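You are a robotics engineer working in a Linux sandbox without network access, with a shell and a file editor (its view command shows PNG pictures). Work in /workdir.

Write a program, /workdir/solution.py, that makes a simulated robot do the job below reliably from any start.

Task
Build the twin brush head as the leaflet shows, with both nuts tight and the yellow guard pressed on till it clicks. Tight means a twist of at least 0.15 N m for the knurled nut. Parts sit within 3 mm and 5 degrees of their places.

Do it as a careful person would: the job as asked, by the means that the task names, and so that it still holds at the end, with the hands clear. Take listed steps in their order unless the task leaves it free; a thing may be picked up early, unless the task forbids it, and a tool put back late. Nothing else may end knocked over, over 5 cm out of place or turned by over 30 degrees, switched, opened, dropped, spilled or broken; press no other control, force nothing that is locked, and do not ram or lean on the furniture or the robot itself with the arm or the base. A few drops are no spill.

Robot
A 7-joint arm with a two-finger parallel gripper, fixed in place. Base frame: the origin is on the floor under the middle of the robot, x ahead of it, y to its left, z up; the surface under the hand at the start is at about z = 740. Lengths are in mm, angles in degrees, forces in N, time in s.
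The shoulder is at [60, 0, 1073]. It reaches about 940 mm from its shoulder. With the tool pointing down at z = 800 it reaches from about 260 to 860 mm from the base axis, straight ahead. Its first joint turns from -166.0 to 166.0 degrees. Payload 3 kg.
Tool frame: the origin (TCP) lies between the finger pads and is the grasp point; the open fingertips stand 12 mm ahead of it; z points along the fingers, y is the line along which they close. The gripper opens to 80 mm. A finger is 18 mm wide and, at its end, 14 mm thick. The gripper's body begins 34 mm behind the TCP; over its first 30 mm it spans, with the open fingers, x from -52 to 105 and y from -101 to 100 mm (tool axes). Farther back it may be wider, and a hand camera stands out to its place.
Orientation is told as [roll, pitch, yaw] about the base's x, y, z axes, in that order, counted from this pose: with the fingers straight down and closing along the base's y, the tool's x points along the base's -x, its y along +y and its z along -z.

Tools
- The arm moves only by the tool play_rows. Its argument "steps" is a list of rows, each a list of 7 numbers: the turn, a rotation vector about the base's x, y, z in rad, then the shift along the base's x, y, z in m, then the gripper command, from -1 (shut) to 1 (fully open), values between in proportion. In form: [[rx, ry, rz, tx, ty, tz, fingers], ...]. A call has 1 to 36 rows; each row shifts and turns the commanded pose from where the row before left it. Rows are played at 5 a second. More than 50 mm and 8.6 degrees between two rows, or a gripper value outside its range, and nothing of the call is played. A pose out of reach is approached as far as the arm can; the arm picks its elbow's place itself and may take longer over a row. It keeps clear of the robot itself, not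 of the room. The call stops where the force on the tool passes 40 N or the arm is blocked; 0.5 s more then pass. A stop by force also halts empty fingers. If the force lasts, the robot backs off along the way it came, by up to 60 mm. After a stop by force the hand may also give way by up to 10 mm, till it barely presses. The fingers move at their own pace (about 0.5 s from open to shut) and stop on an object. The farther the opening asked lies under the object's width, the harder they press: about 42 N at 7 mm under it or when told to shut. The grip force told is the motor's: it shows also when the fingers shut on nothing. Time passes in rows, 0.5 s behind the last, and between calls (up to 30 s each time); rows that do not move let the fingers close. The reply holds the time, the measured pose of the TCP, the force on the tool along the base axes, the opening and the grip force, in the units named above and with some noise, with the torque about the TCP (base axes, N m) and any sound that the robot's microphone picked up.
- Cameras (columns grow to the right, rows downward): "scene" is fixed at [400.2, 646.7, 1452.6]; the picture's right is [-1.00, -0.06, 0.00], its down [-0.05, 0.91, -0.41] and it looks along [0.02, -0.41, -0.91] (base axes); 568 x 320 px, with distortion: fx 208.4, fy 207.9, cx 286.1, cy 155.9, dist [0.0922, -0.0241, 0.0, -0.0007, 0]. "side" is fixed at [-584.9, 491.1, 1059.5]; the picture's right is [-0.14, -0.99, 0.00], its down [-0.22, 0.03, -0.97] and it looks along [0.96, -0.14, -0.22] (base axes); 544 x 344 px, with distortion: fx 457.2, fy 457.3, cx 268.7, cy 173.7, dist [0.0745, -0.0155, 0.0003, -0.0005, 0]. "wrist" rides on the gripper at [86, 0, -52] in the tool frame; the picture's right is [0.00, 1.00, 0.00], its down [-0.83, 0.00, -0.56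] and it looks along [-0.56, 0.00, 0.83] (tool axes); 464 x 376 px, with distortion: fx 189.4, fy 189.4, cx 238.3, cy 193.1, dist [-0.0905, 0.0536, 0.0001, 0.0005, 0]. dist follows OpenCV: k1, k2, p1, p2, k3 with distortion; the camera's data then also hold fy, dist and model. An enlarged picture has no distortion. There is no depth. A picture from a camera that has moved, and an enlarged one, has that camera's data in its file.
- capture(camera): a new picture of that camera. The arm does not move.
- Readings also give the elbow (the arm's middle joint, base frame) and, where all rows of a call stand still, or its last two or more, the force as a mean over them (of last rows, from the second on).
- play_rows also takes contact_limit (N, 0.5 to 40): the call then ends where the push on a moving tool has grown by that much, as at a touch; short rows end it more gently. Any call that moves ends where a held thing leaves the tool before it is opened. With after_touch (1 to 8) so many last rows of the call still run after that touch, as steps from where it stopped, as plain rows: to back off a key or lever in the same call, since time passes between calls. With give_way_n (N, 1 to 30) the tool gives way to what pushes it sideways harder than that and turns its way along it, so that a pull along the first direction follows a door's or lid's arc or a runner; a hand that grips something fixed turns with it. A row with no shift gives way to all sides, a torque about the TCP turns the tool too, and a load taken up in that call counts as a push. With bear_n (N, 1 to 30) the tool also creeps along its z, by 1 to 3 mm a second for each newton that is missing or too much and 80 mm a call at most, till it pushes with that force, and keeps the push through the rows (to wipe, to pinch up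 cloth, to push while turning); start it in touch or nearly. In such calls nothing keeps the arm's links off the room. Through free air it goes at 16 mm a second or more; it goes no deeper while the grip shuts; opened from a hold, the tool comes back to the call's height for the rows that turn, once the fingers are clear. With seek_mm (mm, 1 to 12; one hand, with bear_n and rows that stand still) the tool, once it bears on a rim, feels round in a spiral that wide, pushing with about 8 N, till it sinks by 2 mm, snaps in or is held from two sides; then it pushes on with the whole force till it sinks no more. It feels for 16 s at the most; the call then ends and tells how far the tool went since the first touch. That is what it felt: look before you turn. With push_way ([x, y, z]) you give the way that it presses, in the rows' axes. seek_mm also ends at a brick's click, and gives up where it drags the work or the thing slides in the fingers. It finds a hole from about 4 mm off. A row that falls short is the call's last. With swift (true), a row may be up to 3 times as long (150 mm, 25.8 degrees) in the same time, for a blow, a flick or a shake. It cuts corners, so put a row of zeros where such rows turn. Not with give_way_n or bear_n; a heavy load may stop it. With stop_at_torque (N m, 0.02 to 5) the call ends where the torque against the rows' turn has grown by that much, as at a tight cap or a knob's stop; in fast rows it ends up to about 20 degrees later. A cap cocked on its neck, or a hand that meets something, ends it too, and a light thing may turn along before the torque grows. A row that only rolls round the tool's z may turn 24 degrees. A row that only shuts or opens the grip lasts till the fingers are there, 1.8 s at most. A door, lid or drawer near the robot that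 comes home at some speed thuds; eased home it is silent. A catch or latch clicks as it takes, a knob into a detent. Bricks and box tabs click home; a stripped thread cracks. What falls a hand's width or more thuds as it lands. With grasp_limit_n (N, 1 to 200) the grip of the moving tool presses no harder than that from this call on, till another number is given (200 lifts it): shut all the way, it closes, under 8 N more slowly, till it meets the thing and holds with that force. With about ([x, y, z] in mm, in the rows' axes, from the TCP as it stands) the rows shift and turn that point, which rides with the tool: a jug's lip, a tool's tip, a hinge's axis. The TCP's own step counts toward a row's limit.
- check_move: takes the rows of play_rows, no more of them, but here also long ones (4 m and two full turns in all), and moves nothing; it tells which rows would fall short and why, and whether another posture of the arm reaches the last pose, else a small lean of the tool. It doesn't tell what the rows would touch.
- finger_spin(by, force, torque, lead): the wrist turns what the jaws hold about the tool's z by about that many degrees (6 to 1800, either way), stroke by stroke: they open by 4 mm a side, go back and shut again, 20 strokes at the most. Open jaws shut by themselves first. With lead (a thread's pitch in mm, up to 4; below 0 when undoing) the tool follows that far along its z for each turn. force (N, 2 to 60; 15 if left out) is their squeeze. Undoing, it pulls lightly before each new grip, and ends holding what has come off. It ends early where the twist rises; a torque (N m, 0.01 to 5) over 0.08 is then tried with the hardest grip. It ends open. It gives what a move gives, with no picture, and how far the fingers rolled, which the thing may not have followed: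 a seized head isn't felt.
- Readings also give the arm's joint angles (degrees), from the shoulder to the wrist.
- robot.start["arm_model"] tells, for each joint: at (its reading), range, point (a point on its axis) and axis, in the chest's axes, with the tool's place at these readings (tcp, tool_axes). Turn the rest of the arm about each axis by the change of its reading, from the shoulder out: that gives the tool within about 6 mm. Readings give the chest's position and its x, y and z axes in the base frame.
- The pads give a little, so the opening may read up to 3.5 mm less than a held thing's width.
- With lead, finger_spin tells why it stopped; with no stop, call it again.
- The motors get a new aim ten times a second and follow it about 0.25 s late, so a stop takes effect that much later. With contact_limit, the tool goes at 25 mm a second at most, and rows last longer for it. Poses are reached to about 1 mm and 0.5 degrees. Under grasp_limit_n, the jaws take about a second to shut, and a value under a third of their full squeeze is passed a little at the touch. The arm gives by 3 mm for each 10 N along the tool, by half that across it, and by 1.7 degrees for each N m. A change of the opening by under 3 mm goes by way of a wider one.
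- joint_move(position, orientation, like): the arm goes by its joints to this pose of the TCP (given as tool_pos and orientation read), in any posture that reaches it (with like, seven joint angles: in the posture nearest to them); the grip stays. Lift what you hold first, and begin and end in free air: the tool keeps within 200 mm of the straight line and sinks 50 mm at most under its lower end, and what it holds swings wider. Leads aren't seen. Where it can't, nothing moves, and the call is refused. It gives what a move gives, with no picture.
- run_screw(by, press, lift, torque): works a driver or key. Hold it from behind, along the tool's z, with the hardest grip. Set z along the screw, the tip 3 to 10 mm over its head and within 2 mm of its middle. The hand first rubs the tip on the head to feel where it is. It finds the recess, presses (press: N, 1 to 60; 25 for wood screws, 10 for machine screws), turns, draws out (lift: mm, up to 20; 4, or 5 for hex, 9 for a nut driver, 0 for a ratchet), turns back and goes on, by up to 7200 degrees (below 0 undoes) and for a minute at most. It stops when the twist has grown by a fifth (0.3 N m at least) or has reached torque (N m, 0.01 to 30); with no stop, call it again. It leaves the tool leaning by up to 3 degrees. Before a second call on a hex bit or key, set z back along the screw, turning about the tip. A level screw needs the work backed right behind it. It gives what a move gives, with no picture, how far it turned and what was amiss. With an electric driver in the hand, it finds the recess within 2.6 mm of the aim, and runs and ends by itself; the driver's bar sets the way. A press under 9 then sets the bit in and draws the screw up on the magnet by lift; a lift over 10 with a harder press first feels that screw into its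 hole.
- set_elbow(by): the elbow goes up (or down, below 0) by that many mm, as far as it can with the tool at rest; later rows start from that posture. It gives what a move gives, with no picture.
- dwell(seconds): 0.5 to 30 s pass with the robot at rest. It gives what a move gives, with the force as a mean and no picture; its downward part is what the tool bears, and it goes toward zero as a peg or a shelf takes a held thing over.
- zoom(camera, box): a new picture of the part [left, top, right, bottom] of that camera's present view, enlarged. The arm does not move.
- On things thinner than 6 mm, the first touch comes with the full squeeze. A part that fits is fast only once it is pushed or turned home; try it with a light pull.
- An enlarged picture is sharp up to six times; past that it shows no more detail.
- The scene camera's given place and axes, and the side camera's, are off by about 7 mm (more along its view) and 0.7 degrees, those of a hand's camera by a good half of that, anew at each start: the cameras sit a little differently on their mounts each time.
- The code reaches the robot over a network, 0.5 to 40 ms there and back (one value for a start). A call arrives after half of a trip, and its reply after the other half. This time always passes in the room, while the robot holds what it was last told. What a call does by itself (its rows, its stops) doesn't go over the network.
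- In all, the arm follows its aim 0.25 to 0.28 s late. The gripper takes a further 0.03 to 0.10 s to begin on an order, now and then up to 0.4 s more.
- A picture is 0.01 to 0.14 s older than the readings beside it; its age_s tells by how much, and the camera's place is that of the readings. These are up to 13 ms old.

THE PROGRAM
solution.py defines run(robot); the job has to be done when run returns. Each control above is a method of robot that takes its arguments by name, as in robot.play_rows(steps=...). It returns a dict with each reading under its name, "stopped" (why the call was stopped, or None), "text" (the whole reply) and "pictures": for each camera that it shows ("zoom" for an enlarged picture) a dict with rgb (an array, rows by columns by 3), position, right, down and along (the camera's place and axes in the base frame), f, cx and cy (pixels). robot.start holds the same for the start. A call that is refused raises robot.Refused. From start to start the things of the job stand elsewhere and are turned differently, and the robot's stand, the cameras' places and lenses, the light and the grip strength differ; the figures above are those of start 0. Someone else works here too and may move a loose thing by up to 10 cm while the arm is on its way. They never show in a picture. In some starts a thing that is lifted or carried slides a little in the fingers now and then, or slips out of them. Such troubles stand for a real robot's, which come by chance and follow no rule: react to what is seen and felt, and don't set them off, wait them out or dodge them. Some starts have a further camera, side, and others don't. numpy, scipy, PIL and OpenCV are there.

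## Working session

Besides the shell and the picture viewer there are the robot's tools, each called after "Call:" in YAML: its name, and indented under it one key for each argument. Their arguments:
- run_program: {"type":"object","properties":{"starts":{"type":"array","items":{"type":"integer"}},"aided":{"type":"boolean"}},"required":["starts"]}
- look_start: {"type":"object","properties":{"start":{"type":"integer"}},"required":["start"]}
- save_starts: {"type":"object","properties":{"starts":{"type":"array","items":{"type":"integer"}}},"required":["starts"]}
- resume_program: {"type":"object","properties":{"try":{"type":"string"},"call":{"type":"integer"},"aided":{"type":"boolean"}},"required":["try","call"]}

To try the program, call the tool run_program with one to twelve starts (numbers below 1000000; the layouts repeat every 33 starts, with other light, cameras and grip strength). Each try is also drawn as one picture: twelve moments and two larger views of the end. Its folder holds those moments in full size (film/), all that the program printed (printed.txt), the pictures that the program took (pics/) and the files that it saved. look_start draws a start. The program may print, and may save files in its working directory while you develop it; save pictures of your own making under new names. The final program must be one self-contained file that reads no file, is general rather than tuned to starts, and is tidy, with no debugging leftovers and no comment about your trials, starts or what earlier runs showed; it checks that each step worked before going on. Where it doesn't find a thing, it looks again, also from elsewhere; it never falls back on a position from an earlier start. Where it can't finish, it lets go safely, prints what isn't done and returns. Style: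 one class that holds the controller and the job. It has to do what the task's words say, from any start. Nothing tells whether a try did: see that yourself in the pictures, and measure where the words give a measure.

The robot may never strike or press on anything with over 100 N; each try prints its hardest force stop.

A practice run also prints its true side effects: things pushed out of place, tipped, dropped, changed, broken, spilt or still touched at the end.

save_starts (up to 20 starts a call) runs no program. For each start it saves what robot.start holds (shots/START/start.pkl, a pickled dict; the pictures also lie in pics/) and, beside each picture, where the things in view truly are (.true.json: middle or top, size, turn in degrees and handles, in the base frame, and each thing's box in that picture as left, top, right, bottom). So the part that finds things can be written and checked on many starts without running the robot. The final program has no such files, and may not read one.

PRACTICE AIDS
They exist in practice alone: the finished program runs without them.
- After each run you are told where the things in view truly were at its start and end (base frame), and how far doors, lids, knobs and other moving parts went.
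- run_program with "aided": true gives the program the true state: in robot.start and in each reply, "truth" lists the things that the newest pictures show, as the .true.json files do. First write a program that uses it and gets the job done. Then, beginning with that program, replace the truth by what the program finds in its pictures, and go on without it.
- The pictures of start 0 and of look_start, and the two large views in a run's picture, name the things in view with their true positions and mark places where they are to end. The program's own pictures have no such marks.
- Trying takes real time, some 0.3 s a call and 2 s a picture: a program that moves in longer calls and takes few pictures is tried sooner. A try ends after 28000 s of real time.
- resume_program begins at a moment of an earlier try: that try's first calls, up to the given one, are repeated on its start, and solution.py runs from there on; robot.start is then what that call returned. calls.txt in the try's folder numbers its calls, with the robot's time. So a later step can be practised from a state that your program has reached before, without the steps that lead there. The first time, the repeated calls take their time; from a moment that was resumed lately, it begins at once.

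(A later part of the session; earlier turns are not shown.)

Call:
run_program:
  starts: [291190,960279,948045,980908,305055,290468,335333,137883,865155,346864,864473,979678]

```text
start 291190: the program ran to its end; ended at 1089 s after 511 calls; force stops 0; side effects: none; picture: runs/053_start291190/film.png
truly, at the start (base frame, mm): steel wire wheel middle [767.0, -244.0, 747.0], turned -120.0 degrees; spacer collar middle [235.0, -321.0, 747.0], turned 7.0 degrees; steel wire wheel middle [864.0, -127.0, 747.0], turned -61.0 degrees; spacer collar middle [498.0, -92.0, 747.0], turned 162.0 degrees; brass wire wheel middle [697.0, 111.0, 747.0], turned -3.0 degrees; spacer collar middle [460.0, -508.0, 747.0], turned 42.0 degrees; brass wire wheel middle [852.0, 52.0, 747.0], turned 57.0 degrees; spacer collar middle [640.0, -86.0, 747.0], turned 179.0 degrees; red nylon wheel middle [606.0, 39.0, 747.0], turned -21.0 degrees; spacer collar middle [529.0, -509.0, 747.0], turned 18.0 degrees; red nylon wheel middle [786.0, -81.0, 747.0], turned 42.0 degrees; spacer collar middle [422.0, -379.0, 747.0], turned -24.0 degrees; guide roller middle [403.0, -487.0, 760.0], turned 127.0 degrees; guide roller middle [637.0, -319.0, 760.0], turned -6.0 degrees; knurled nut middle [498.0, 1.0, 750.0], turned -18.0 degrees; knurled nut middle [530.0, -320.0, 750.0], turned -176.0 degrees
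truly, at the end (base frame, mm): steel wire wheel middle [597.0, -188.0, 790.0], turned -15.0 degrees; spacer collar middle [597.0, -188.0, 860.0], turned 45.0 degrees; steel wire wheel middle [563.0, -222.0, 804.0], turned -75.0 degrees; spacer collar middle [597.0, -188.0, 804.0], turned -135.0 degrees; brass wire wheel middle [597.0, -188.0, 818.0], turned -15.0 degrees; spacer collar middle [563.0, -223.0, 846.0], turned -15.0 degrees; brass wire wheel middle [563.0, -223.0, 832.0], turned 45.0 degrees; spacer collar middle [563.0, -222.0, 790.0], turned -15.0 degrees; red nylon wheel middle [562.0, -223.0, 860.0], turned -15.0 degrees; spacer collar middle [597.0, -188.0, 832.0], turned 46.0 degrees; red nylon wheel middle [597.0, -188.0, 846.0], turned 45.0 degrees; spacer collar middle [563.0, -222.0, 818.0], turned 165.0 degrees; guide roller middle [531.0, -180.0, 800.0], turned 91.0 degrees; guide roller middle [555.0, -156.0, 800.0], turned -147.0 degrees; knurled nut middle [563.0, -222.0, 878.0], turned -17.0 degrees; knurled nut middle [597.0, -188.0, 878.0], turned 164.0 degrees

start 960279: the program ran to its end; ended at 1092 s after 523 calls; force stops 0; side effects: none; picture: runs/053_start960279/film.png
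truly, at the start (base frame, mm): steel wire wheel middle [451.0, 357.0, 747.0], turned -157.0 degrees; spacer collar middle [648.0, -146.0, 747.0], turned 116.0 degrees; steel wire wheel middle [662.0, 356.0, 747.0], turned -177.0 degrees; spacer collar middle [660.0, 127.0, 747.0], turned -180.0 degrees; brass wire wheel middle [390.0, 472.0, 747.0], turned 13.0 degrees; spacer collar middle [440.0, -89.0, 747.0], turned 58.0 degrees; brass wire wheel middle [548.0, 474.0, 747.0], turned -103.0 degrees; spacer collar middle [561.0, 34.0, 747.0], turned -21.0 degrees; red nylon wheel middle [348.0, 363.0, 747.0], turned 52.0 degrees; spacer collar middle [412.0, 28.0, 747.0], turned -90.0 degrees; red nylon wheel middle [568.0, 350.0, 747.0], turned 65.0 degrees; spacer collar middle [628.0, 13.0, 747.0], turned -69.0 degrees; guide roller middle [383.0, 78.0, 760.0], turned 67.0 degrees; guide roller middle [417.0, -34.0, 760.0], turned 101.0 degrees; knurled nut middle [578.0, -146.0, 750.0], turned 70.0 degrees; knurled nut middle [570.0, -86.0, 750.0], turned 114.0 degrees
truly, at the end (base frame, mm): steel wire wheel middle [555.0, 191.0, 804.0], turned 90.0 degrees; spacer collar middle [555.0, 239.0, 860.0], turned -150.0 degrees; steel wire wheel middle [555.0, 239.0, 790.0], turned -90.0 degrees; spacer collar middle [555.0, 190.0, 790.0], turned 151.0 degrees; brass wire wheel middle [555.0, 191.0, 832.0], turned 30.0 degrees; brass wire wheel middle [555.0, 240.0, 818.0], turned -90.0 degrees; spacer collar middle [555.0, 239.0, 804.0], turned 30.0 degrees; red nylon wheel middle [555.0, 191.0, 860.0], turned 151.0 degrees; spacer collar middle [555.0, 240.0, 832.0], turned -90.0 degrees; red nylon wheel middle [555.0, 239.0, 846.0], turned -150.0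 degrees; spacer collar middle [555.0, 191.0, 818.0], turned -30.0 degrees; guide roller middle [503.0, 232.0, 800.0], turned 9.0 degrees; guide roller middle [503.0, 198.0, 800.0], turned 63.0 degrees; knurled nut middle [555.0, 190.0, 878.0], turned -160.0 degrees; knurled nut middle [555.0, 239.0, 878.0], turned 149.0 degrees; yellow guard middle [589.0, 215.0, 828.0], turned -90.0 degrees

start 948045: the program ran to its end; ended at 1120 s after 530 calls; force stops 0; side effects: none; picture: runs/053_start948045/film.png
truly, at the start (base frame, mm): steel wire wheel middle [44.0, 517.0, 747.0], turned -128.0 degrees; spacer collar middle [364.0, 287.0, 747.0], turned 90.0 degrees; steel wire wheel middle [145.0, 372.0, 747.0], turned -94.0 degrees; spacer collar middle [492.0, 435.0, 747.0], turned -160.0 degrees; brass wire wheel middle [182.0, 574.0, 747.0], turned -136.0 degrees; spacer collar middle [458.0, 240.0, 747.0], turned 10.0 degrees; brass wire wheel middle [120.0, 642.0, 747.0], turned -36.0 degrees; spacer collar middle [462.0, 553.0, 747.0], turned -175.0 degrees; red nylon wheel middle [239.0, 329.0, 747.0], turned -162.0 degrees; spacer collar middle [430.0, 496.0, 747.0], turned 170.0 degrees; red nylon wheel middle [238.0, 658.0, 747.0], turned -113.0 degrees; spacer collar middle [477.0, 333.0, 747.0], turned 173.0 degrees; guide roller middle [389.0, 238.0, 760.0], turned 67.0 degrees; guide roller middle [621.0, 180.0, 760.0], turned -124.0 degrees; knurled nut middle [533.0, 104.0, 750.0], turned -163.0 degrees; knurled nut middle [562.0, 146.0, 750.0], turned -116.0 degrees
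truly, at the end (base frame, mm): steel wire wheel middle [364.0, 421.0, 804.0], turned -105.0 degrees; spacer collar middle [329.0, 456.0, 860.0], turned 135.0 degrees; steel wire wheel middle [330.0, 456.0, 790.0], turned -105.0 degrees; spacer collar middle [329.0, 455.0, 804.0], turned 135.0 degrees; brass wire wheel middle [329.0, 456.0, 818.0], turned -105.0 degrees; spacer collar middle [364.0, 421.0, 846.0], turned 15.0 degrees; brass wire wheel middle [364.0, 421.0, 832.0], turned -45.0 degrees; spacer collar middle [364.0, 421.0, 818.0], turned -45.0 degrees; red nylon wheel middle [329.0, 455.0, 846.0], turned -105.0 degrees; spacer collar middle [364.0, 421.0, 790.0], turned 74.0 degrees; red nylon wheel middle [364.0, 421.0, 860.0], turned -105.0 degrees; spacer collar middle [329.0, 456.0, 832.0], turned -45.0 degrees; guide roller middle [298.0, 414.0, 800.0], turned 32.0 degrees; guide roller middle [322.0, 389.0, 800.0], turned -91.0 degrees; knurled nut middle [364.0, 421.0, 878.0], turned -85.0 degrees; knurled nut middle [329.0, 456.0, 878.0], turned -27.0 degrees

start 980908: the program ran to its end; ended at 927 s after 443 calls; force stops 0; side effects: none; picture: runs/053_start980908/film.png
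truly, at the start (base frame, mm): steel wire wheel middle [615.0, -96.0, 747.0], turned 34.0 degrees; spacer collar middle [399.0, -416.0, 747.0], turned 175.0 degrees; steel wire wheel middle [437.0, -270.0, 747.0], turned 178.0 degrees; spacer collar middle [508.0, -617.0, 747.0], turned -4.0 degrees; brass wire wheel middle [825.0, -54.0, 747.0], turned 43.0 degrees; spacer collar middle [342.0, -406.0, 747.0], turned 130.0 degrees; brass wire wheel middle [837.0, -197.0, 747.0], turned -65.0 degrees; spacer collar middle [753.0, -369.0, 747.0], turned -102.0 degrees; red nylon wheel middle [744.0, -143.0, 747.0], turned 57.0 degrees; spacer collar middle [528.0, -81.0, 747.0], turned -108.0 degrees; red nylon wheel middle [524.0, -221.0, 747.0], turned -157.0 degrees; spacer collar middle [442.0, -463.0, 747.0], turned -116.0 degrees; guide roller middle [415.0, -604.0, 760.0], turned -66.0 degrees; guide roller middle [295.0, -493.0, 760.0], turned -155.0 degrees; knurled nut middle [317.0, -338.0, 750.0], turned 80.0 degrees; knurled nut middle [510.0, -395.0, 750.0], turned 41.0 degrees
truly, at the end (base frame, mm): steel wire wheel middle [598.0, -329.0, 804.0], turned 44.0 degrees; spacer collar middle [598.0, -329.0, 818.0], turned -134.0 degrees; steel wire wheel middle [632.0, -294.0, 790.0], turned -135.0 degrees; spacer collar middle [632.0, -294.0, 860.0], turned -15.0 degrees; brass wire wheel middle [598.0, -329.0, 832.0], turned 45.0 degrees; spacer collar middle [598.0, -329.0, 846.0], turned 162.0 degrees; brass wire wheel middle [633.0, -294.0, 818.0], turned -15.0 degrees; spacer collar middle [598.0, -328.0, 790.0], turned -75.0 degrees; red nylon wheel middle [598.0, -329.0, 860.0], turned 45.0 degrees; spacer collar middle [632.0, -294.0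, 832.0], turned -75.0 degrees; red nylon wheel middle [632.0, -294.0, 846.0], turned -75.0 degrees; spacer collar middle [632.0, -294.0, 804.0], turned -75.0 degrees; guide roller middle [590.0, -263.0, 800.0], turned -17.0 degrees; guide roller middle [566.0, -287.0, 800.0], turned 177.0 degrees; knurled nut middle [598.0, -329.0, 878.0], turned 132.0 degrees; knurled nut middle [632.0, -294.0, 878.0], turned 69.0 degrees

start 305055: the program ran to its end; ended at 1405 s after 679 calls; force stops 0; side effects: none; picture: runs/053_start305055/film.png
truly, at the start (base frame, mm): steel wire wheel middle [179.0, 551.0, 747.0], turned 159.0 degrees; spacer collar middle [363.0, 283.0, 747.0], turned -7.0 degrees; steel wire wheel middle [73.0, 477.0, 747.0], turned 102.0 degrees; spacer collar middle [317.0, 318.0, 747.0], turned 132.0 degrees; brass wire wheel middle [213.0, 404.0, 747.0], turned 125.0 degrees; spacer collar middle [745.0, 431.0, 747.0], turned 140.0 degrees; brass wire wheel middle [86.0, 631.0, 747.0], turned -58.0 degrees; spacer collar middle [373.0, 330.0, 747.0], turned 57.0 degrees; red nylon wheel middle [99.0, 349.0, 747.0], turned -118.0 degrees; spacer collar middle [424.0, 309.0, 747.0], turned 116.0 degrees; red nylon wheel middle [341.0, 658.0, 747.0], turned -163.0 degrees; spacer collar middle [478.0, 622.0, 747.0], turned -125.0 degrees; guide roller middle [427.0, 598.0, 760.0], turned -119.0 degrees; guide roller middle [553.0, 599.0, 760.0], turned 71.0 degrees; knurled nut middle [634.0, 658.0, 750.0], turned 168.0 degrees; knurled nut middle [438.0, 359.0, 750.0], turned -44.0 degrees
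truly, at the end (base frame, mm): steel wire wheel middle [361.0, 505.0, 790.0], turned -120.0 degrees; spacer collar middle [410.0, 505.0, 846.0], turned 60.0 degrees; steel wire wheel middle [410.0, 505.0, 804.0], turned 180.0 degrees; spacer collar middle [361.0, 505.0, 832.0], turned -120.0 degrees; brass wire wheel middle [361.0, 505.0, 818.0], turned -180.0 degrees; spacer collar middle [360.0, 505.0, 860.0], turned -60.0 degrees; brass wire wheel middle [410.0, 505.0, 832.0], turned 0.0 degrees; spacer collar middle [361.0, 505.0, 804.0], turned 120.0 degrees; red nylon wheel middle [409.0, 505.0, 860.0], turned -60.0 degrees; spacer collar middle [410.0, 505.0, 818.0], turned -120.0 degrees; red nylon wheel middle [361.0, 505.0, 846.0], turned -120.0 degrees; spacer collar middle [410.0, 505.0, 790.0], turned -180.0 degrees; guide roller middle [368.0, 453.0, 800.0], turned 77.0 degrees; guide roller middle [402.0, 453.0, 800.0], turned 81.0 degrees; knurled nut middle [410.0, 505.0, 878.0], turned 113.0 degrees; knurled nut middle [361.0, 505.0, 878.0], turned 47.0 degrees

start 290468: the program ran to its end; ended at 920 s after 431 calls; force stops 0; side effects: none; picture: runs/053_start290468/film.png
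truly, at the start (base frame, mm): steel wire wheel middle [74.0, 516.0, 747.0], turned -40.0 degrees; spacer collar middle [641.0, 416.0, 747.0], turned 10.0 degrees; steel wire wheel middle [447.0, 594.0, 747.0], turned -72.0 degrees; spacer collar middle [208.0, 418.0, 747.0], turned -87.0 degrees; brass wire wheel middle [182.0, 495.0, 747.0], turned -163.0 degrees; spacer collar middle [580.0, 220.0, 747.0], turned 139.0 degrees; brass wire wheel middle [233.0, 737.0, 747.0], turned 11.0 degrees; spacer collar middle [533.0, 113.0, 747.0], turned 22.0 degrees; red nylon wheel middle [102.0, 743.0, 747.0], turned 124.0 degrees; spacer collar middle [345.0, 274.0, 747.0], turned -20.0 degrees; red nylon wheel middle [190.0, 635.0, 747.0], turned -160.0 degrees; spacer collar middle [299.0, 353.0, 747.0], turned 106.0 degrees; guide roller middle [575.0, 479.0, 760.0], turned -126.0 degrees; guide roller middle [359.0, 190.0, 760.0], turned -92.0 degrees; knurled nut middle [697.0, 393.0, 750.0], turned -179.0 degrees; knurled nut middle [501.0, 161.0, 750.0], turned 27.0 degrees
truly, at the end (base frame, mm): steel wire wheel middle [364.0, 491.0, 804.0], turned -44.0 degrees; spacer collar middle [330.0, 526.0, 832.0], turned -45.0 degrees; steel wire wheel middle [329.0, 526.0, 790.0], turned -105.0 degrees; spacer collar middle [330.0, 526.0, 804.0], turned -45.0 degrees; brass wire wheel middle [329.0, 526.0, 818.0], turned -165.0 degrees; spacer collar middle [364.0, 492.0, 846.0], turned -105.0 degrees; brass wire wheel middle [364.0, 492.0, 832.0], turned 15.0 degrees; spacer collar middle [329.0, 526.0, 860.0], turned 74.0 degrees; red nylon wheel middle [364.0, 491.0, 860.0], turned 135.0 degrees; spacer collar middle [364.0, 491.0, 818.0], turned 75.0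 degrees; red nylon wheel middle [329.0, 526.0, 846.0], turned -165.0 degrees; spacer collar middle [364.0, 491.0, 790.0], turned -164.0 degrees; guide roller middle [298.0, 484.0, 800.0], turned -93.0 degrees; guide roller middle [321.0, 460.0, 800.0], turned -124.0 degrees; knurled nut middle [329.0, 526.0, 878.0], turned -123.0 degrees; knurled nut middle [364.0, 492.0, 878.0], turned 97.0 degrees

start 335333: the program ran to its end; ended at 1148 s after 533 calls; force stops 0; side effects: none; picture: runs/053_start335333/film.png
truly, at the start (base frame, mm): steel wire wheel middle [209.0, 721.0, 747.0], turned -155.0 degrees; spacer collar middle [447.0, 381.0, 747.0], turned 129.0 degrees; steel wire wheel middle [170.0, 562.0, 747.0], turned -109.0 degrees; spacer collar middle [526.0, 295.0, 747.0], turned -92.0 degrees; brass wire wheel middle [355.0, 652.0, 747.0], turned -124.0 degrees; spacer collar middle [805.0, 315.0, 747.0], turned 82.0 degrees; brass wire wheel middle [245.0, 632.0, 747.0], turned 30.0 degrees; spacer collar middle [426.0, 422.0, 747.0], turned -29.0 degrees; red nylon wheel middle [356.0, 792.0, 747.0], turned -134.0 degrees; spacer collar middle [675.0, 126.0, 747.0], turned -73.0 degrees; red nylon wheel middle [422.0, 712.0, 747.0], turned -76.0 degrees; spacer collar middle [341.0, 383.0, 747.0], turned 137.0 degrees; guide roller middle [505.0, 349.0, 760.0], turned -167.0 degrees; guide roller middle [792.0, 259.0, 760.0], turned 52.0 degrees; knurled nut middle [766.0, 444.0, 750.0], turned -146.0 degrees; knurled nut middle [605.0, 273.0, 750.0], turned 68.0 degrees
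truly, at the end (base frame, mm): steel wire wheel middle [505.0, 492.0, 804.0], turned -165.0 degrees; spacer collar middle [470.0, 526.0, 804.0], turned -165.0 degrees; steel wire wheel middle [471.0, 527.0, 790.0], turned -105.0 degrees; spacer collar middle [470.0, 526.0, 832.0], turned -42.0 degrees; brass wire wheel middle [471.0, 526.0, 818.0], turned -106.0 degrees; spacer collar middle [505.0, 491.0, 846.0], turned 15.0 degrees; brass wire wheel middle [505.0, 492.0, 832.0], turned 74.0 degrees; spacer collar middle [505.0, 492.0, 790.0], turned 15.0 degrees; red nylon wheel middle [505.0, 491.0, 860.0], turned 76.0 degrees; spacer collar middle [471.0, 526.0, 860.0], turned 15.0 degrees; red nylon wheel middle [470.0, 526.0, 846.0], turned -45.0 degrees; spacer collar middle [505.0, 492.0, 818.0], turned -165.0 degrees; guide roller middle [439.0, 484.0, 800.0], turned 155.0 degrees; guide roller middle [463.0, 460.0, 800.0], turned -57.0 degrees; knurled nut middle [505.0, 492.0, 878.0], turned 101.0 degrees; knurled nut middle [471.0, 526.0, 878.0], turned 127.0 degrees

start 137883: the program ran to its end; ended at 970 s after 444 calls; force stops 0; side effects: none; picture: runs/053_start137883/film.png
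truly, at the start (base frame, mm): steel wire wheel middle [211.0, 409.0, 747.0], turned -145.0 degrees; spacer collar middle [323.0, 447.0, 747.0], turned -13.0 degrees; steel wire wheel middle [68.0, 439.0, 747.0], turned 115.0 degrees; spacer collar middle [365.0, 137.0, 747.0], turned -147.0 degrees; brass wire wheel middle [143.0, 548.0, 747.0], turned 39.0 degrees; spacer collar middle [609.0, 313.0, 747.0], turned 31.0 degrees; brass wire wheel middle [354.0, 633.0, 747.0], turned 33.0 degrees; spacer collar middle [637.0, 69.0, 747.0], turned -106.0 degrees; red nylon wheel middle [259.0, 589.0, 747.0], turned 48.0 degrees; spacer collar middle [351.0, 279.0, 747.0], turned 95.0 degrees; red nylon wheel middle [255.0, 300.0, 747.0], turned 56.0 degrees; spacer collar middle [506.0, 222.0, 747.0], turned 1.0 degrees; guide roller middle [789.0, 280.0, 760.0], turned 35.0 degrees; guide roller middle [492.0, 47.0, 760.0], turned -158.0 degrees; knurled nut middle [766.0, 230.0, 750.0], turned 151.0 degrees; knurled nut middle [370.0, 200.0, 750.0], turned 136.0 degrees
truly, at the end (base frame, mm): steel wire wheel middle [400.0, 385.0, 790.0], turned -105.0 degrees; spacer collar middle [400.0, 385.0, 804.0], turned 134.0 degrees; steel wire wheel middle [434.0, 350.0, 804.0], turned 135.0 degrees; spacer collar middle [435.0, 350.0, 846.0], turned -105.0 degrees; brass wire wheel middle [435.0, 350.0, 832.0], turned 75.0 degrees; spacer collar middle [400.0, 385.0, 832.0], turned -165.0 degrees; brass wire wheel middle [400.0, 385.0, 818.0], turned -45.0 degrees; spacer collar middle [400.0, 385.0, 860.0], turned -105.0 degrees; red nylon wheel middle [435.0, 350.0, 860.0], turned 75.0 degrees; spacer collar middle [435.0, 350.0, 790.0], turned 134.0 degrees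; red nylon wheel middle [400.0, 385.0, 846.0], turned 135.0 degrees; spacer collar middle [434.0, 350.0, 818.0], turned 135.0 degrees; guide roller middle [393.0, 319.0, 800.0], turned 29.0 degrees; guide roller middle [368.0, 343.0, 800.0], turned -164.0 degrees; knurled nut middle [435.0, 350.0, 878.0], turned -128.0 degrees; knurled nut middle [400.0, 385.0, 878.0], turned -167.0 degrees

start 865155: the program ran to its end; ended at 1156 s after 519 calls; force stops 0; side effects: none; picture: runs/053_start865155/film.png
truly, at the start (base frame, mm): steel wire wheel middle [41.0, 653.0, 747.0], turned -75.0 degrees; spacer collar middle [480.0, 323.0, 747.0], turned -157.0 degrees; steel wire wheel middle [199.0, 513.0, 747.0], turned 73.0 degrees; spacer collar middle [290.0, 381.0, 747.0], turned 160.0 degrees; brass wire wheel middle [287.0, 816.0, 747.0], turned -18.0 degrees; spacer collar middle [490.0, 619.0, 747.0], turned -177.0 degrees; brass wire wheel middle [425.0, 727.0, 747.0], turned 23.0 degrees; spacer collar middle [647.0, 512.0, 747.0], turned 68.0 degrees; red nylon wheel middle [231.0, 727.0, 747.0], turned -14.0 degrees; spacer collar middle [290.0, 461.0, 747.0], turned -156.0 degrees; red nylon wheel middle [248.0, 605.0, 747.0], turned 17.0 degrees; spacer collar middle [618.0, 411.0, 747.0], turned -101.0 degrees; guide roller middle [671.0, 328.0, 760.0], turned -127.0 degrees; guide roller middle [557.0, 523.0, 760.0], turned -76.0 degrees; knurled nut middle [506.0, 275.0, 750.0], turned -150.0 degrees; knurled nut middle [753.0, 406.0, 750.0], turned 71.0 degrees
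truly, at the end (base frame, mm): steel wire wheel middle [399.0, 527.0, 804.0], turned -45.0 degrees; spacer collar middle [364.0, 561.0, 832.0], turned -165.0 degrees; steel wire wheel middle [365.0, 562.0, 790.0], turned 75.0 degrees; spacer collar middle [399.0, 527.0, 818.0], turned -105.0 degrees; brass wire wheel middle [365.0, 562.0, 818.0], turned -165.0 degrees; spacer collar middle [365.0, 562.0, 804.0], turned 75.0 degrees; brass wire wheel middle [399.0, 527.0, 832.0], turned -105.0 degrees; spacer collar middle [400.0, 527.0, 846.0], turned 135.0 degrees; red nylon wheel middle [399.0, 527.0, 860.0], turned 14.0 degrees; spacer collar middle [399.0, 527.0, 790.0], turned -45.0 degrees; red nylon wheel middle [364.0, 562.0, 846.0], turned 135.0 degrees; spacer collar middle [365.0, 561.0, 860.0], turned -45.0 degrees; guide roller middle [357.0, 496.0, 800.0], turned -156.0 degrees; guide roller middle [333.0, 520.0, 800.0], turned 147.0 degrees; knurled nut middle [365.0, 562.0, 878.0], turned -98.0 degrees; knurled nut middle [399.0, 527.0, 878.0], turned -160.0 degrees

start 346864: the program ran to its end; ended at 1146 s after 531 calls; force stops 0; side effects: none; picture: runs/053_start346864/film.png
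truly, at the start (base frame, mm): steel wire wheel middle [285.0, 608.0, 747.0], turned -125.0 degrees; spacer collar middle [433.0, 270.0, 747.0], turned 170.0 degrees; steel wire wheel middle [133.0, 617.0, 747.0], turned -97.0 degrees; spacer collar middle [559.0, 524.0, 747.0], turned -17.0 degrees; brass wire wheel middle [221.0, 459.0, 747.0], turned 122.0 degrees; spacer collar middle [460.0, 152.0, 747.0], turned 120.0 degrees; brass wire wheel middle [278.0, 777.0, 747.0], turned -168.0 degrees; spacer collar middle [525.0, 329.0, 747.0], turned -76.0 degrees; red nylon wheel middle [110.0, 487.0, 747.0], turned 132.0 degrees; spacer collar middle [544.0, 66.0, 747.0], turned -33.0 degrees; red nylon wheel middle [227.0, 676.0, 747.0], turned 72.0 degrees; spacer collar middle [805.0, 437.0, 747.0], turned -112.0 degrees; guide roller middle [562.0, 236.0, 760.0], turned 111.0 degrees; guide roller middle [535.0, 272.0, 760.0], turned 55.0 degrees; knurled nut middle [505.0, 112.0, 750.0], turned -73.0 degrees; knurled nut middle [337.0, 314.0, 750.0], turned 19.0 degrees
truly, at the end (base frame, mm): steel wire wheel middle [400.0, 455.0, 790.0], turned -105.0 degrees; spacer collar middle [434.0, 421.0, 818.0], turned -106.0 degrees; steel wire wheel middle [434.0, 421.0, 804.0], turned -105.0 degrees; spacer collar middle [400.0, 455.0, 804.0], turned 15.0 degrees; brass wire wheel middle [400.0, 456.0, 818.0], turned 135.0 degrees; spacer collar middle [400.0, 456.0, 832.0], turned 134.0 degrees; brass wire wheel middle [435.0, 421.0, 832.0], turned -105.0 degrees; spacer collar middle [434.0, 421.0, 790.0], turned 15.0 degrees; red nylon wheel middle [435.0, 421.0, 860.0], turned 135.0 degrees; spacer collar middle [434.0, 421.0, 846.0], turned 15.0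 degrees; red nylon wheel middle [400.0, 455.0, 846.0], turned 15.0 degrees; spacer collar middle [400.0, 455.0, 860.0], turned 136.0 degrees; guide roller middle [393.0, 390.0, 800.0], turned 87.0 degrees; guide roller middle [369.0, 414.0, 800.0], turned 1.0 degrees; knurled nut middle [435.0, 421.0, 878.0], turned 2.0 degrees; knurled nut middle [400.0, 456.0, 878.0], turned 71.0 degrees

start 864473: the program ran to its end; ended at 1040 s after 490 calls; force stops 0; side effects: none; picture: runs/053_start864473/film.png
truly, at the start (base frame, mm): steel wire wheel middle [653.0, 319.0, 747.0], turned -77.0 degrees; spacer collar middle [752.0, 193.0, 747.0], turned 134.0 degrees; steel wire wheel middle [456.0, 333.0, 747.0], turned 127.0 degrees; spacer collar middle [441.0, 220.0, 747.0], turned 158.0 degrees; brass wire wheel middle [469.0, 430.0, 747.0], turned -59.0 degrees; spacer collar middle [429.0, -134.0, 747.0], turned -110.0 degrees; brass wire wheel middle [637.0, 457.0, 747.0], turned -121.0 degrees; spacer collar middle [587.0, -121.0, 747.0], turned -111.0 degrees; red nylon wheel middle [565.0, 278.0, 747.0], turned -177.0 degrees; spacer collar middle [492.0, -216.0, 747.0], turned 87.0 degrees; red nylon wheel middle [437.0, 130.0, 747.0], turned 63.0 degrees; spacer collar middle [504.0, 45.0, 747.0], turned -5.0 degrees; guide roller middle [453.0, -34.0, 760.0], turned -145.0 degrees; guide roller middle [527.0, -46.0, 760.0], turned -122.0 degrees; knurled nut middle [662.0, -162.0, 750.0], turned 168.0 degrees; knurled nut middle [743.0, -115.0, 750.0], turned 151.0 degrees
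truly, at the end (base frame, mm): steel wire wheel middle [605.0, 139.0, 790.0], turned -30.0 degrees; spacer collar middle [605.0, 140.0, 804.0], turned -89.0 degrees; steel wire wheel middle [605.0, 91.0, 804.0], turned 150.0 degrees; spacer collar middle [605.0, 90.0, 818.0], turned 150.0 degrees; brass wire wheel middle [605.0, 91.0, 832.0], turned -30.0 degrees; spacer collar middle [605.0, 91.0, 846.0], turned -30.0 degrees; brass wire wheel middle [605.0, 140.0, 818.0], turned -90.0 degrees; spacer collar middle [605.0, 140.0, 832.0], turned -30.0 degrees; red nylon wheel middle [605.0, 140.0, 846.0], turned -30.0 degrees; spacer collar middle [605.0, 139.0, 860.0], turned 150.0 degrees; red nylon wheel middle [605.0, 90.0, 860.0], turned 90.0 degrees; spacer collar middle [605.0, 91.0, 790.0], turned 30.0 degrees; guide roller middle [553.0, 98.0, 800.0], turned 174.0 degrees; guide roller middle [553.0, 132.0, 800.0], turned -161.0 degrees; knurled nut middle [605.0, 91.0, 878.0], turned -102.0 degrees; knurled nut middle [605.0, 140.0, 878.0], turned -160.0 degrees

start 979678: the program ran to its end; ended at 1126 s after 553 calls; force stops 0; side effects: none; picture: runs/053_start979678/film.png
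truly, at the start (base frame, mm): steel wire wheel middle [600.0, -9.0, 747.0], turned 51.0 degrees; spacer collar middle [629.0, -413.0, 747.0], turned 82.0 degrees; steel wire wheel middle [582.0, -121.0, 747.0], turned 48.0 degrees; spacer collar middle [320.0, -414.0, 747.0], turned 101.0 degrees; brass wire wheel middle [697.0, -50.0, 747.0], turned -116.0 degrees; spacer collar middle [465.0, -549.0, 747.0], turned 166.0 degrees; brass wire wheel middle [813.0, -204.0, 747.0], turned 133.0 degrees; spacer collar middle [182.0, -433.0, 747.0], turned 55.0 degrees; red nylon wheel middle [479.0, -189.0, 747.0], turned -110.0 degrees; spacer collar middle [499.0, -488.0, 747.0], turned -91.0 degrees; red nylon wheel middle [668.0, -267.0, 747.0], turned 37.0 degrees; spacer collar middle [284.0, -331.0, 747.0], turned -18.0 degrees; guide roller middle [314.0, -510.0, 760.0], turned -69.0 degrees; guide roller middle [344.0, -314.0, 760.0], turned 120.0 degrees; knurled nut middle [233.0, -584.0, 750.0], turned 3.0 degrees; knurled nut middle [385.0, -440.0, 750.0], turned -35.0 degrees
truly, at the end (base frame, mm): steel wire wheel middle [491.0, -364.0, 804.0], turned 45.0 degrees; spacer collar middle [492.0, -364.0, 790.0], turned -135.0 degrees; steel wire wheel middle [526.0, -329.0, 790.0], turned 45.0 degrees; spacer collar middle [491.0, -364.0, 818.0], turned 105.0 degrees; brass wire wheel middle [491.0, -364.0, 832.0], turned -135.0 degrees; spacer collar middle [526.0, -329.0, 832.0], turned -135.0 degrees; brass wire wheel middle [526.0, -329.0, 818.0], turned 165.0 degrees; spacer collar middle [526.0, -329.0, 860.0], turned 105.0 degrees; red nylon wheel middle [526.0, -329.0, 846.0], turned -15.0 degrees; spacer collar middle [526.0, -329.0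, 804.0], turned -75.0 degrees; red nylon wheel middle [491.0, -364.0, 860.0], turned 105.0 degrees; spacer collar middle [491.0, -364.0, 846.0], turned 45.0 degrees; guide roller middle [461.0, -322.0, 800.0], turned -96.0 degrees; guide roller middle [485.0, -298.0, 800.0], turned 78.0 degrees; knurled nut middle [492.0, -364.0, 878.0], turned 130.0 degrees; knurled nut middle [526.0, -329.0, 878.0], turned -1.0 degrees
```

```bash
cd /workdir && wc -c runs/053_*/printed.txt && python3 tmp/ends.py 053 && cmp solution.py tmp/final_048.py && echo same; ls runs/053_start291190 | head -20; cat tmp/ends.py
```

```text
0 runs/053_start137883/printed.txt
0 runs/053_start290468/printed.txt
0 runs/053_start291190/printed.txt
0 runs/053_start305055/printed.txt
0 runs/053_start335333/printed.txt
0 runs/053_start346864/printed.txt
0 runs/053_start864473/printed.txt
0 runs/053_start865155/printed.txt
0 runs/053_start948045/printed.txt
0 runs/053_start960279/printed.txt
0 runs/053_start979678/printed.txt
0 runs/053_start980908/printed.txt
0 total
same
calls.txt
film
film.png
pics
printed.txt
solution.py
import sys,glob,numpy as np,cv2
from PIL import Image
run=sys.argv[1]; ims=[]
for d in sorted(glob.glob(f'runs/{run}_start*'),key=lambda d:int(d.split('start')[1])):
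    f=sorted(glob.glob(d+'/pics/*_zoom.png'))[-1]
    im=cv2.resize(np.array(Image.open(f).convert('RGB')),(400,300),interpolation=cv2.INTER_AREA)
    cv2.putText(im,d.split('start')[1],(5,25),0,0.8,(255,0,255),2); ims.append(im)
while len(ims)%3: ims.append(np.zeros_like(ims[0]))
Image.fromarray(np.vstack([np.hstack(ims[i:i+3]) for i in range(0,len(ims),3)])).save('tmp/ends.png')
```

View /workdir/tmp/ends.png

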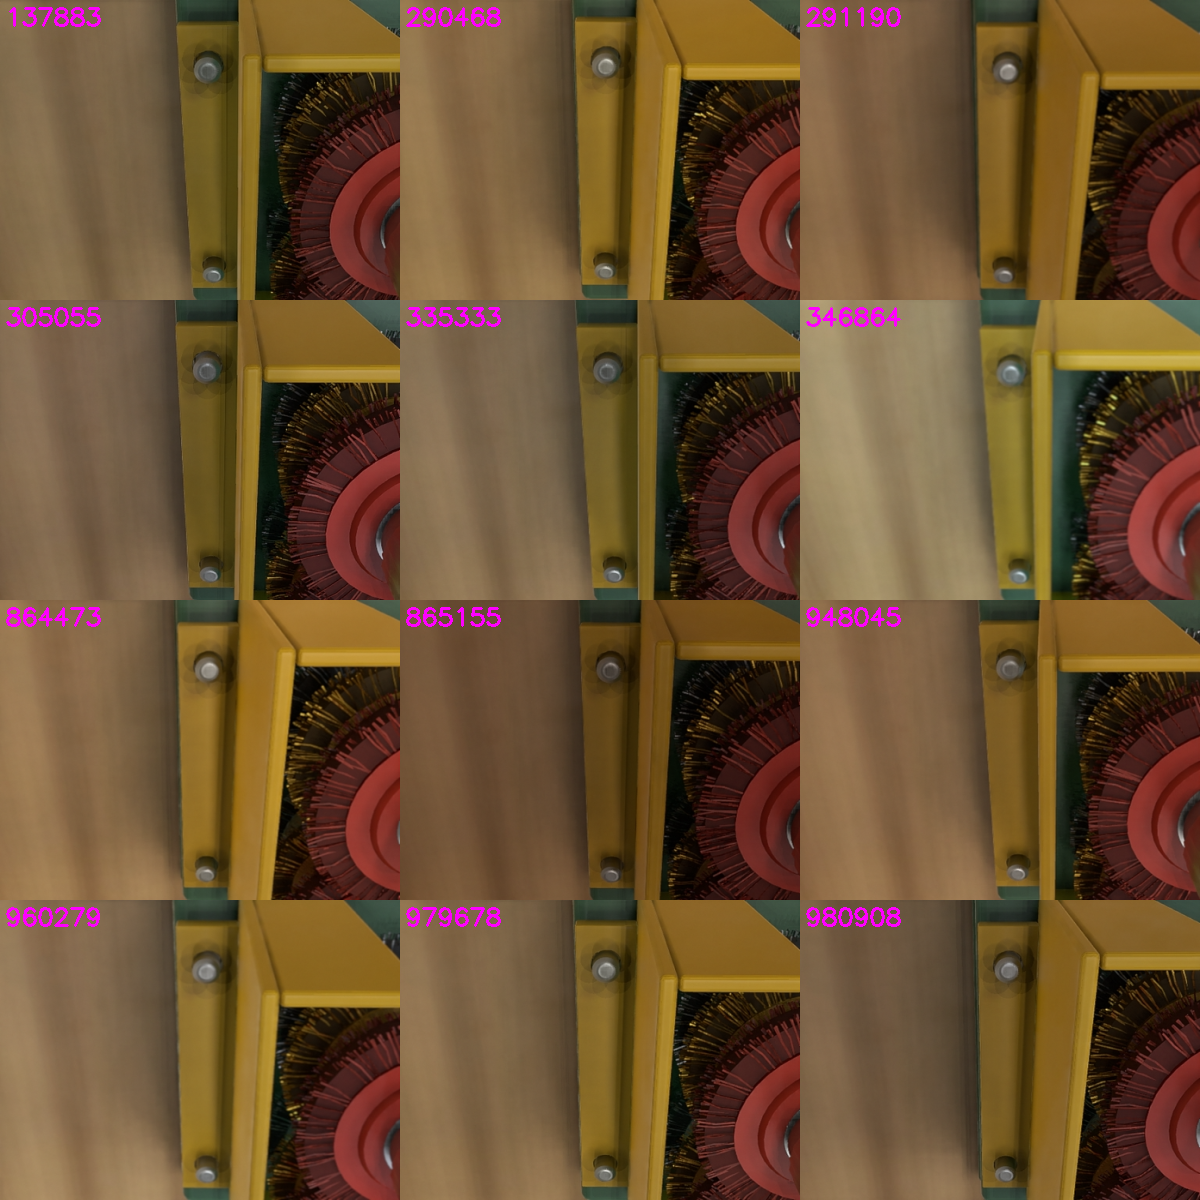

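View /workdir/runs/053_start305055/film.png

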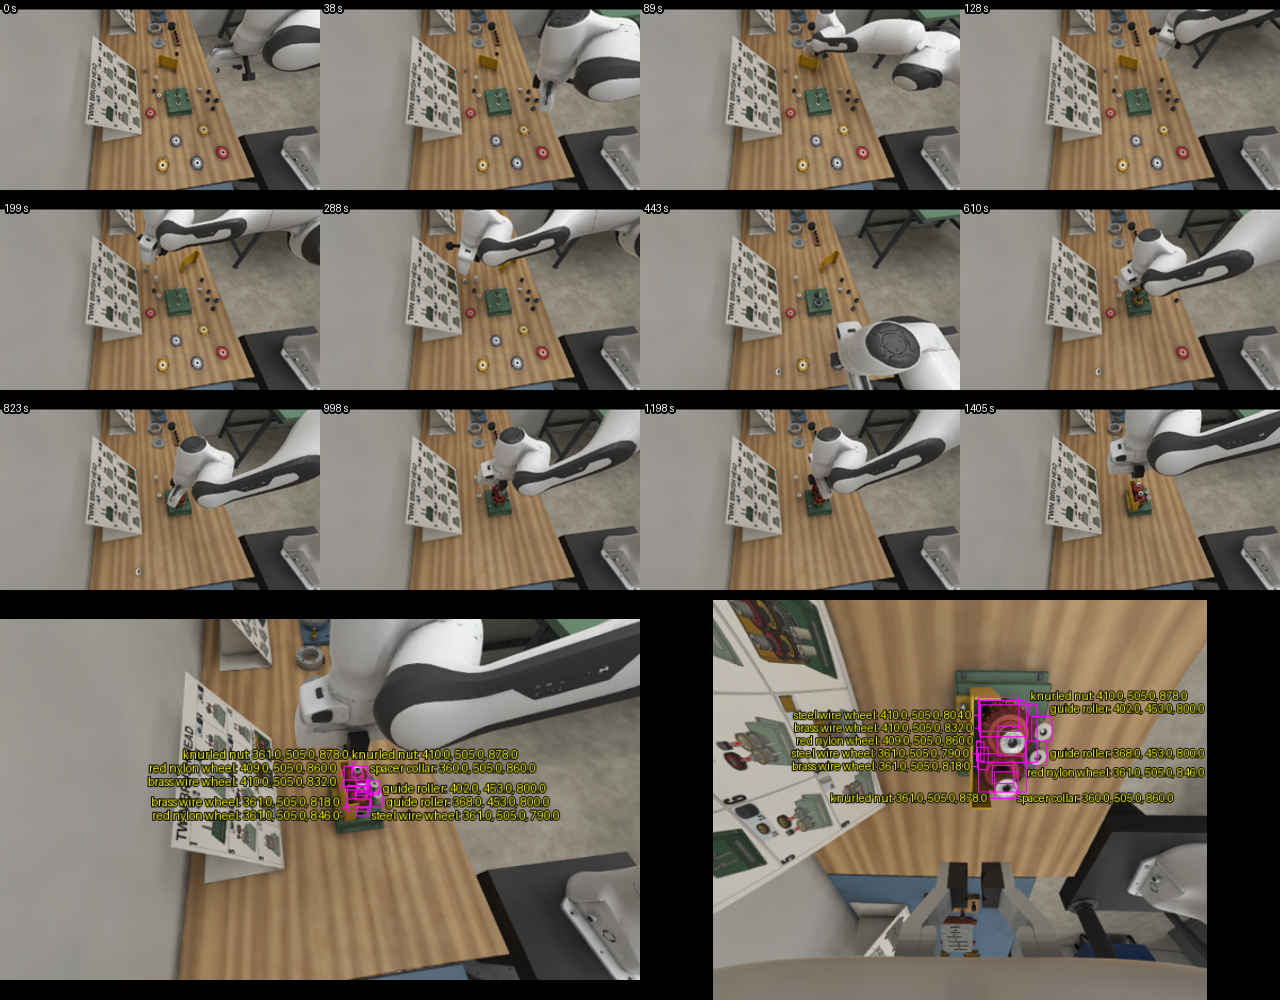

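```bash
cd /workdir && python3 tmp/chk.py; grep -nE "^(import|from|class|def) " solution.py; echo ---; grep -nEi "truth|open\(|\.save|imwrite|pickle|debug|todo|trial|earlier run|start [0-9]" solution.py; echo ---; grep -n "print(" solution.py; echo ---; head -5 runs/053_start305055/calls.txt; echo; grep -n -iE "slip|dropp|lost|thud" solution.py | head -40
```

```text
undefined set()
unused {'build', '__init__'}
undef names set()
unused globals set()
6:from contextlib import suppress
7:from itertools import product
8:from types import SimpleNamespace
10:import cv2
11:import numpy as np
12:from scipy.ndimage import gaussian_filter, gaussian_filter1d
13:from scipy.optimize import least_squares
14:from scipy.spatial import cKDTree
15:from scipy.spatial.distance import cdist
16:from scipy.spatial.transform import Rotation
77:class BrushHeadBuilder:
1715:def run(robot):
---
---
1607:            print(f"Not done: turning {place.name} square to its spindle.")
1712:            print(f"Stopped: {error}. Not done: {left or 'lifting the hand clear'}.")
---
1 2.5 s play_rows
2 2.5 s zoom
3 6.3 s play_rows
4 6.4 s zoom
5 9.7 s play_rows

1168:        """Brings the tool over a point, at the carrying height; False if the part is lost on the way."""
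1233:        """Carries the held part over a point and lowers it gently to there; False if it is lost or touches early."""
1239:        """Sets the held part on a free spot, as upright as the hand can. Gives the spot, or None if the part is lost."""
```

```bash
cd /workdir && for d in runs/051_start* runs/053_start*; do cmp -s $d/solution.py solution.py && s=same || s=DIFF; echo "$d $s printed=$(wc -c < $d/printed.txt) calls=$(wc -l < $d/calls.txt)"; done; grep -n -A48 "def tighten" solution.py | head -120
```

```text
runs/051_start122933 same printed=0 calls=531
runs/051_start164896 same printed=0 calls=434
runs/051_start527692 same printed=0 calls=727
runs/051_start576580 same printed=0 calls=533
runs/051_start595317 same printed=0 calls=550
runs/051_start72797 same printed=0 calls=714
runs/051_start759990 same printed=0 calls=452
runs/051_start781989 same printed=0 calls=654
runs/051_start882273 same printed=0 calls=523
runs/051_start892128 same printed=0 calls=544
runs/051_start934013 same printed=0 calls=563
runs/051_start952583 same printed=0 calls=555
runs/053_start137883 same printed=0 calls=444
runs/053_start290468 same printed=0 calls=431
runs/053_start291190 same printed=0 calls=511
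runs/053_start305055 same printed=0 calls=679
runs/053_start335333 same printed=0 calls=533
runs/053_start346864 same printed=0 calls=531
runs/053_start864473 same printed=0 calls=490
runs/053_start865155 same printed=0 calls=519
runs/053_start948045 same printed=0 calls=530
runs/053_start960279 same printed=0 calls=523
runs/053_start979678 same printed=0 calls=553
runs/053_start980908 same printed=0 calls=443
1625:    def tighten(self, place):
1626-        """Runs the nut that the hand holds on its stud down until it is tight."""
1627-        askew = self.held and (np.linalg.norm(self.held.offset[:2]) > 1.2 or self.tilt_in_hand() > 1.5)
1628-        if askew and not self.regrip(place, self.foot_height() + PARTS["nut"].hold):
1629-            return False
1630-        for _ in range(7):
1631-            self.reading = self.robot.finger_spin(by=850, force=15, torque=NUT_TORQUE, lead=THREAD_PITCH)
1632-            if not self.regrip(place, place.floor + 1):
1633-                break
1634-            if self.resists():
1635-                return True
1636-        return False
1637-
1638:    def tighten_in_place(self, place):
1639-        """Feels for a nut that has come to rest on its stud, and tightens it."""
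1640-        point = self.placed(self.kit, [*place.xy, place.floor + 1])
1641-        yaw = self.nearest_yaw(self.kit[2] + place.spin, self.bearing(point) + 50)
1642-        self.set_opening(NUT_OPENING)
1643-        self.travel([*point[:2], self.safe_height()], yaw, rest=3)
1644-        tight = (self.follow([(point, self.attitude(yaw))], step=3, contact_limit=6)
1645-                 and self.regrip(place, place.floor + 1) and self.tighten(place))
1646-        self.set_opening(NUT_OPENING)
1647-        self.rise(rest=3)
1648-        return tight
1649-
1650-    def clicked(self):
1651-        return "snap" in self.sounds or "click" in self.sounds
1652-
1653-    def press_home(self):
1654-        """Presses the guard down until it is heard to click."""
1655-        for force in (15, 22, 30):
1656-            self.play([[0, 0, 0, 0, 0, 0, self.grip]] * 6, bear_n=force)
1657-            if self.clicked():
1658-                return True
1659-        return False
1660-
1661-    def put_on(self, place):
1662-        """One try at fitting the part in the hand."""
1663-        self.sounds, yaw = "", self.fitting_yaw(place)
1664-        over = self.over_place(place, CARRY_Z)[0]
1665-        if self.handy(place) and self.carry(over, yaw) and self.thread_on(place):
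1666-            fast = self.tighten(place) if place.kind == "nut" else place.kind != "guard" or self.press_home()
1667-        elif self.gripping():
1668-            self.put_back()
1669-            return False
1670-        else:
1671-            fast = self.clicked() if place.kind == "guard" else place.kind != "nut"
1672-        self.let_go()
1673-        if fast and self.seated(place, yaw):
1674-            return True
1675-        self.track_housing()
1676-        if place.kind == "nut":
1677-            fast = self.tighten_in_place(place)
1678-        return fast and (self.seated(place, yaw + 60) or self.seated(place, yaw))
1679-
1680-    def fit(self, place):
1681-        for _ in range(6):
1682-            if self.take(place.kind) and self.put_on(place):
1683-                if PARTS[place.kind].hexagon:
1684-                    self.true_up(place)
1685-                self.fitted.append(place)
1686-                return
```

```bash
cd /workdir && grep -n "NUT_TORQUE" solution.py; grep -n -A14 "def resists" solution.py
```

```text
74:THREAD_PITCH, NUT_TORQUE, TIGHT, NUT_OPENING = 1.25, 0.3, 0.17, 36.0
1631:            self.reading = self.robot.finger_spin(by=850, force=15, torque=NUT_TORQUE, lead=THREAD_PITCH)
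1617:    def resists(self):
1618-        """Whether the nut between the jaws stands a twist that counts as tight."""
1619-        rows = [[0, 0, -np.radians(6), 0, 0, 0, self.grip]] * 4
1620-        tight = not self.play(rows, stop_at_torque=TIGHT) and "torque" in self.reading["stopped"]
1621-        self.play(rows[:2])     # the hand springs back at a stop, and the last twist has to be a tightening one
1622-        self.set_opening(NUT_OPENING)
1623-        return tight
1624-
1625-    def tighten(self, place):
1626-        """Runs the nut that the hand holds on its stud down until it is tight."""
1627-        askew = self.held and (np.linalg.norm(self.held.offset[:2]) > 1.2 or self.tilt_in_hand() > 1.5)
1628-        if askew and not self.regrip(place, self.foot_height() + PARTS["nut"].hold):
1629-            return False
1630-        for _ in range(7):
1631-            self.reading = self.robot.finger_spin(by=850, force=15, torque=NUT_TORQUE, lead=THREAD_PITCH)
```

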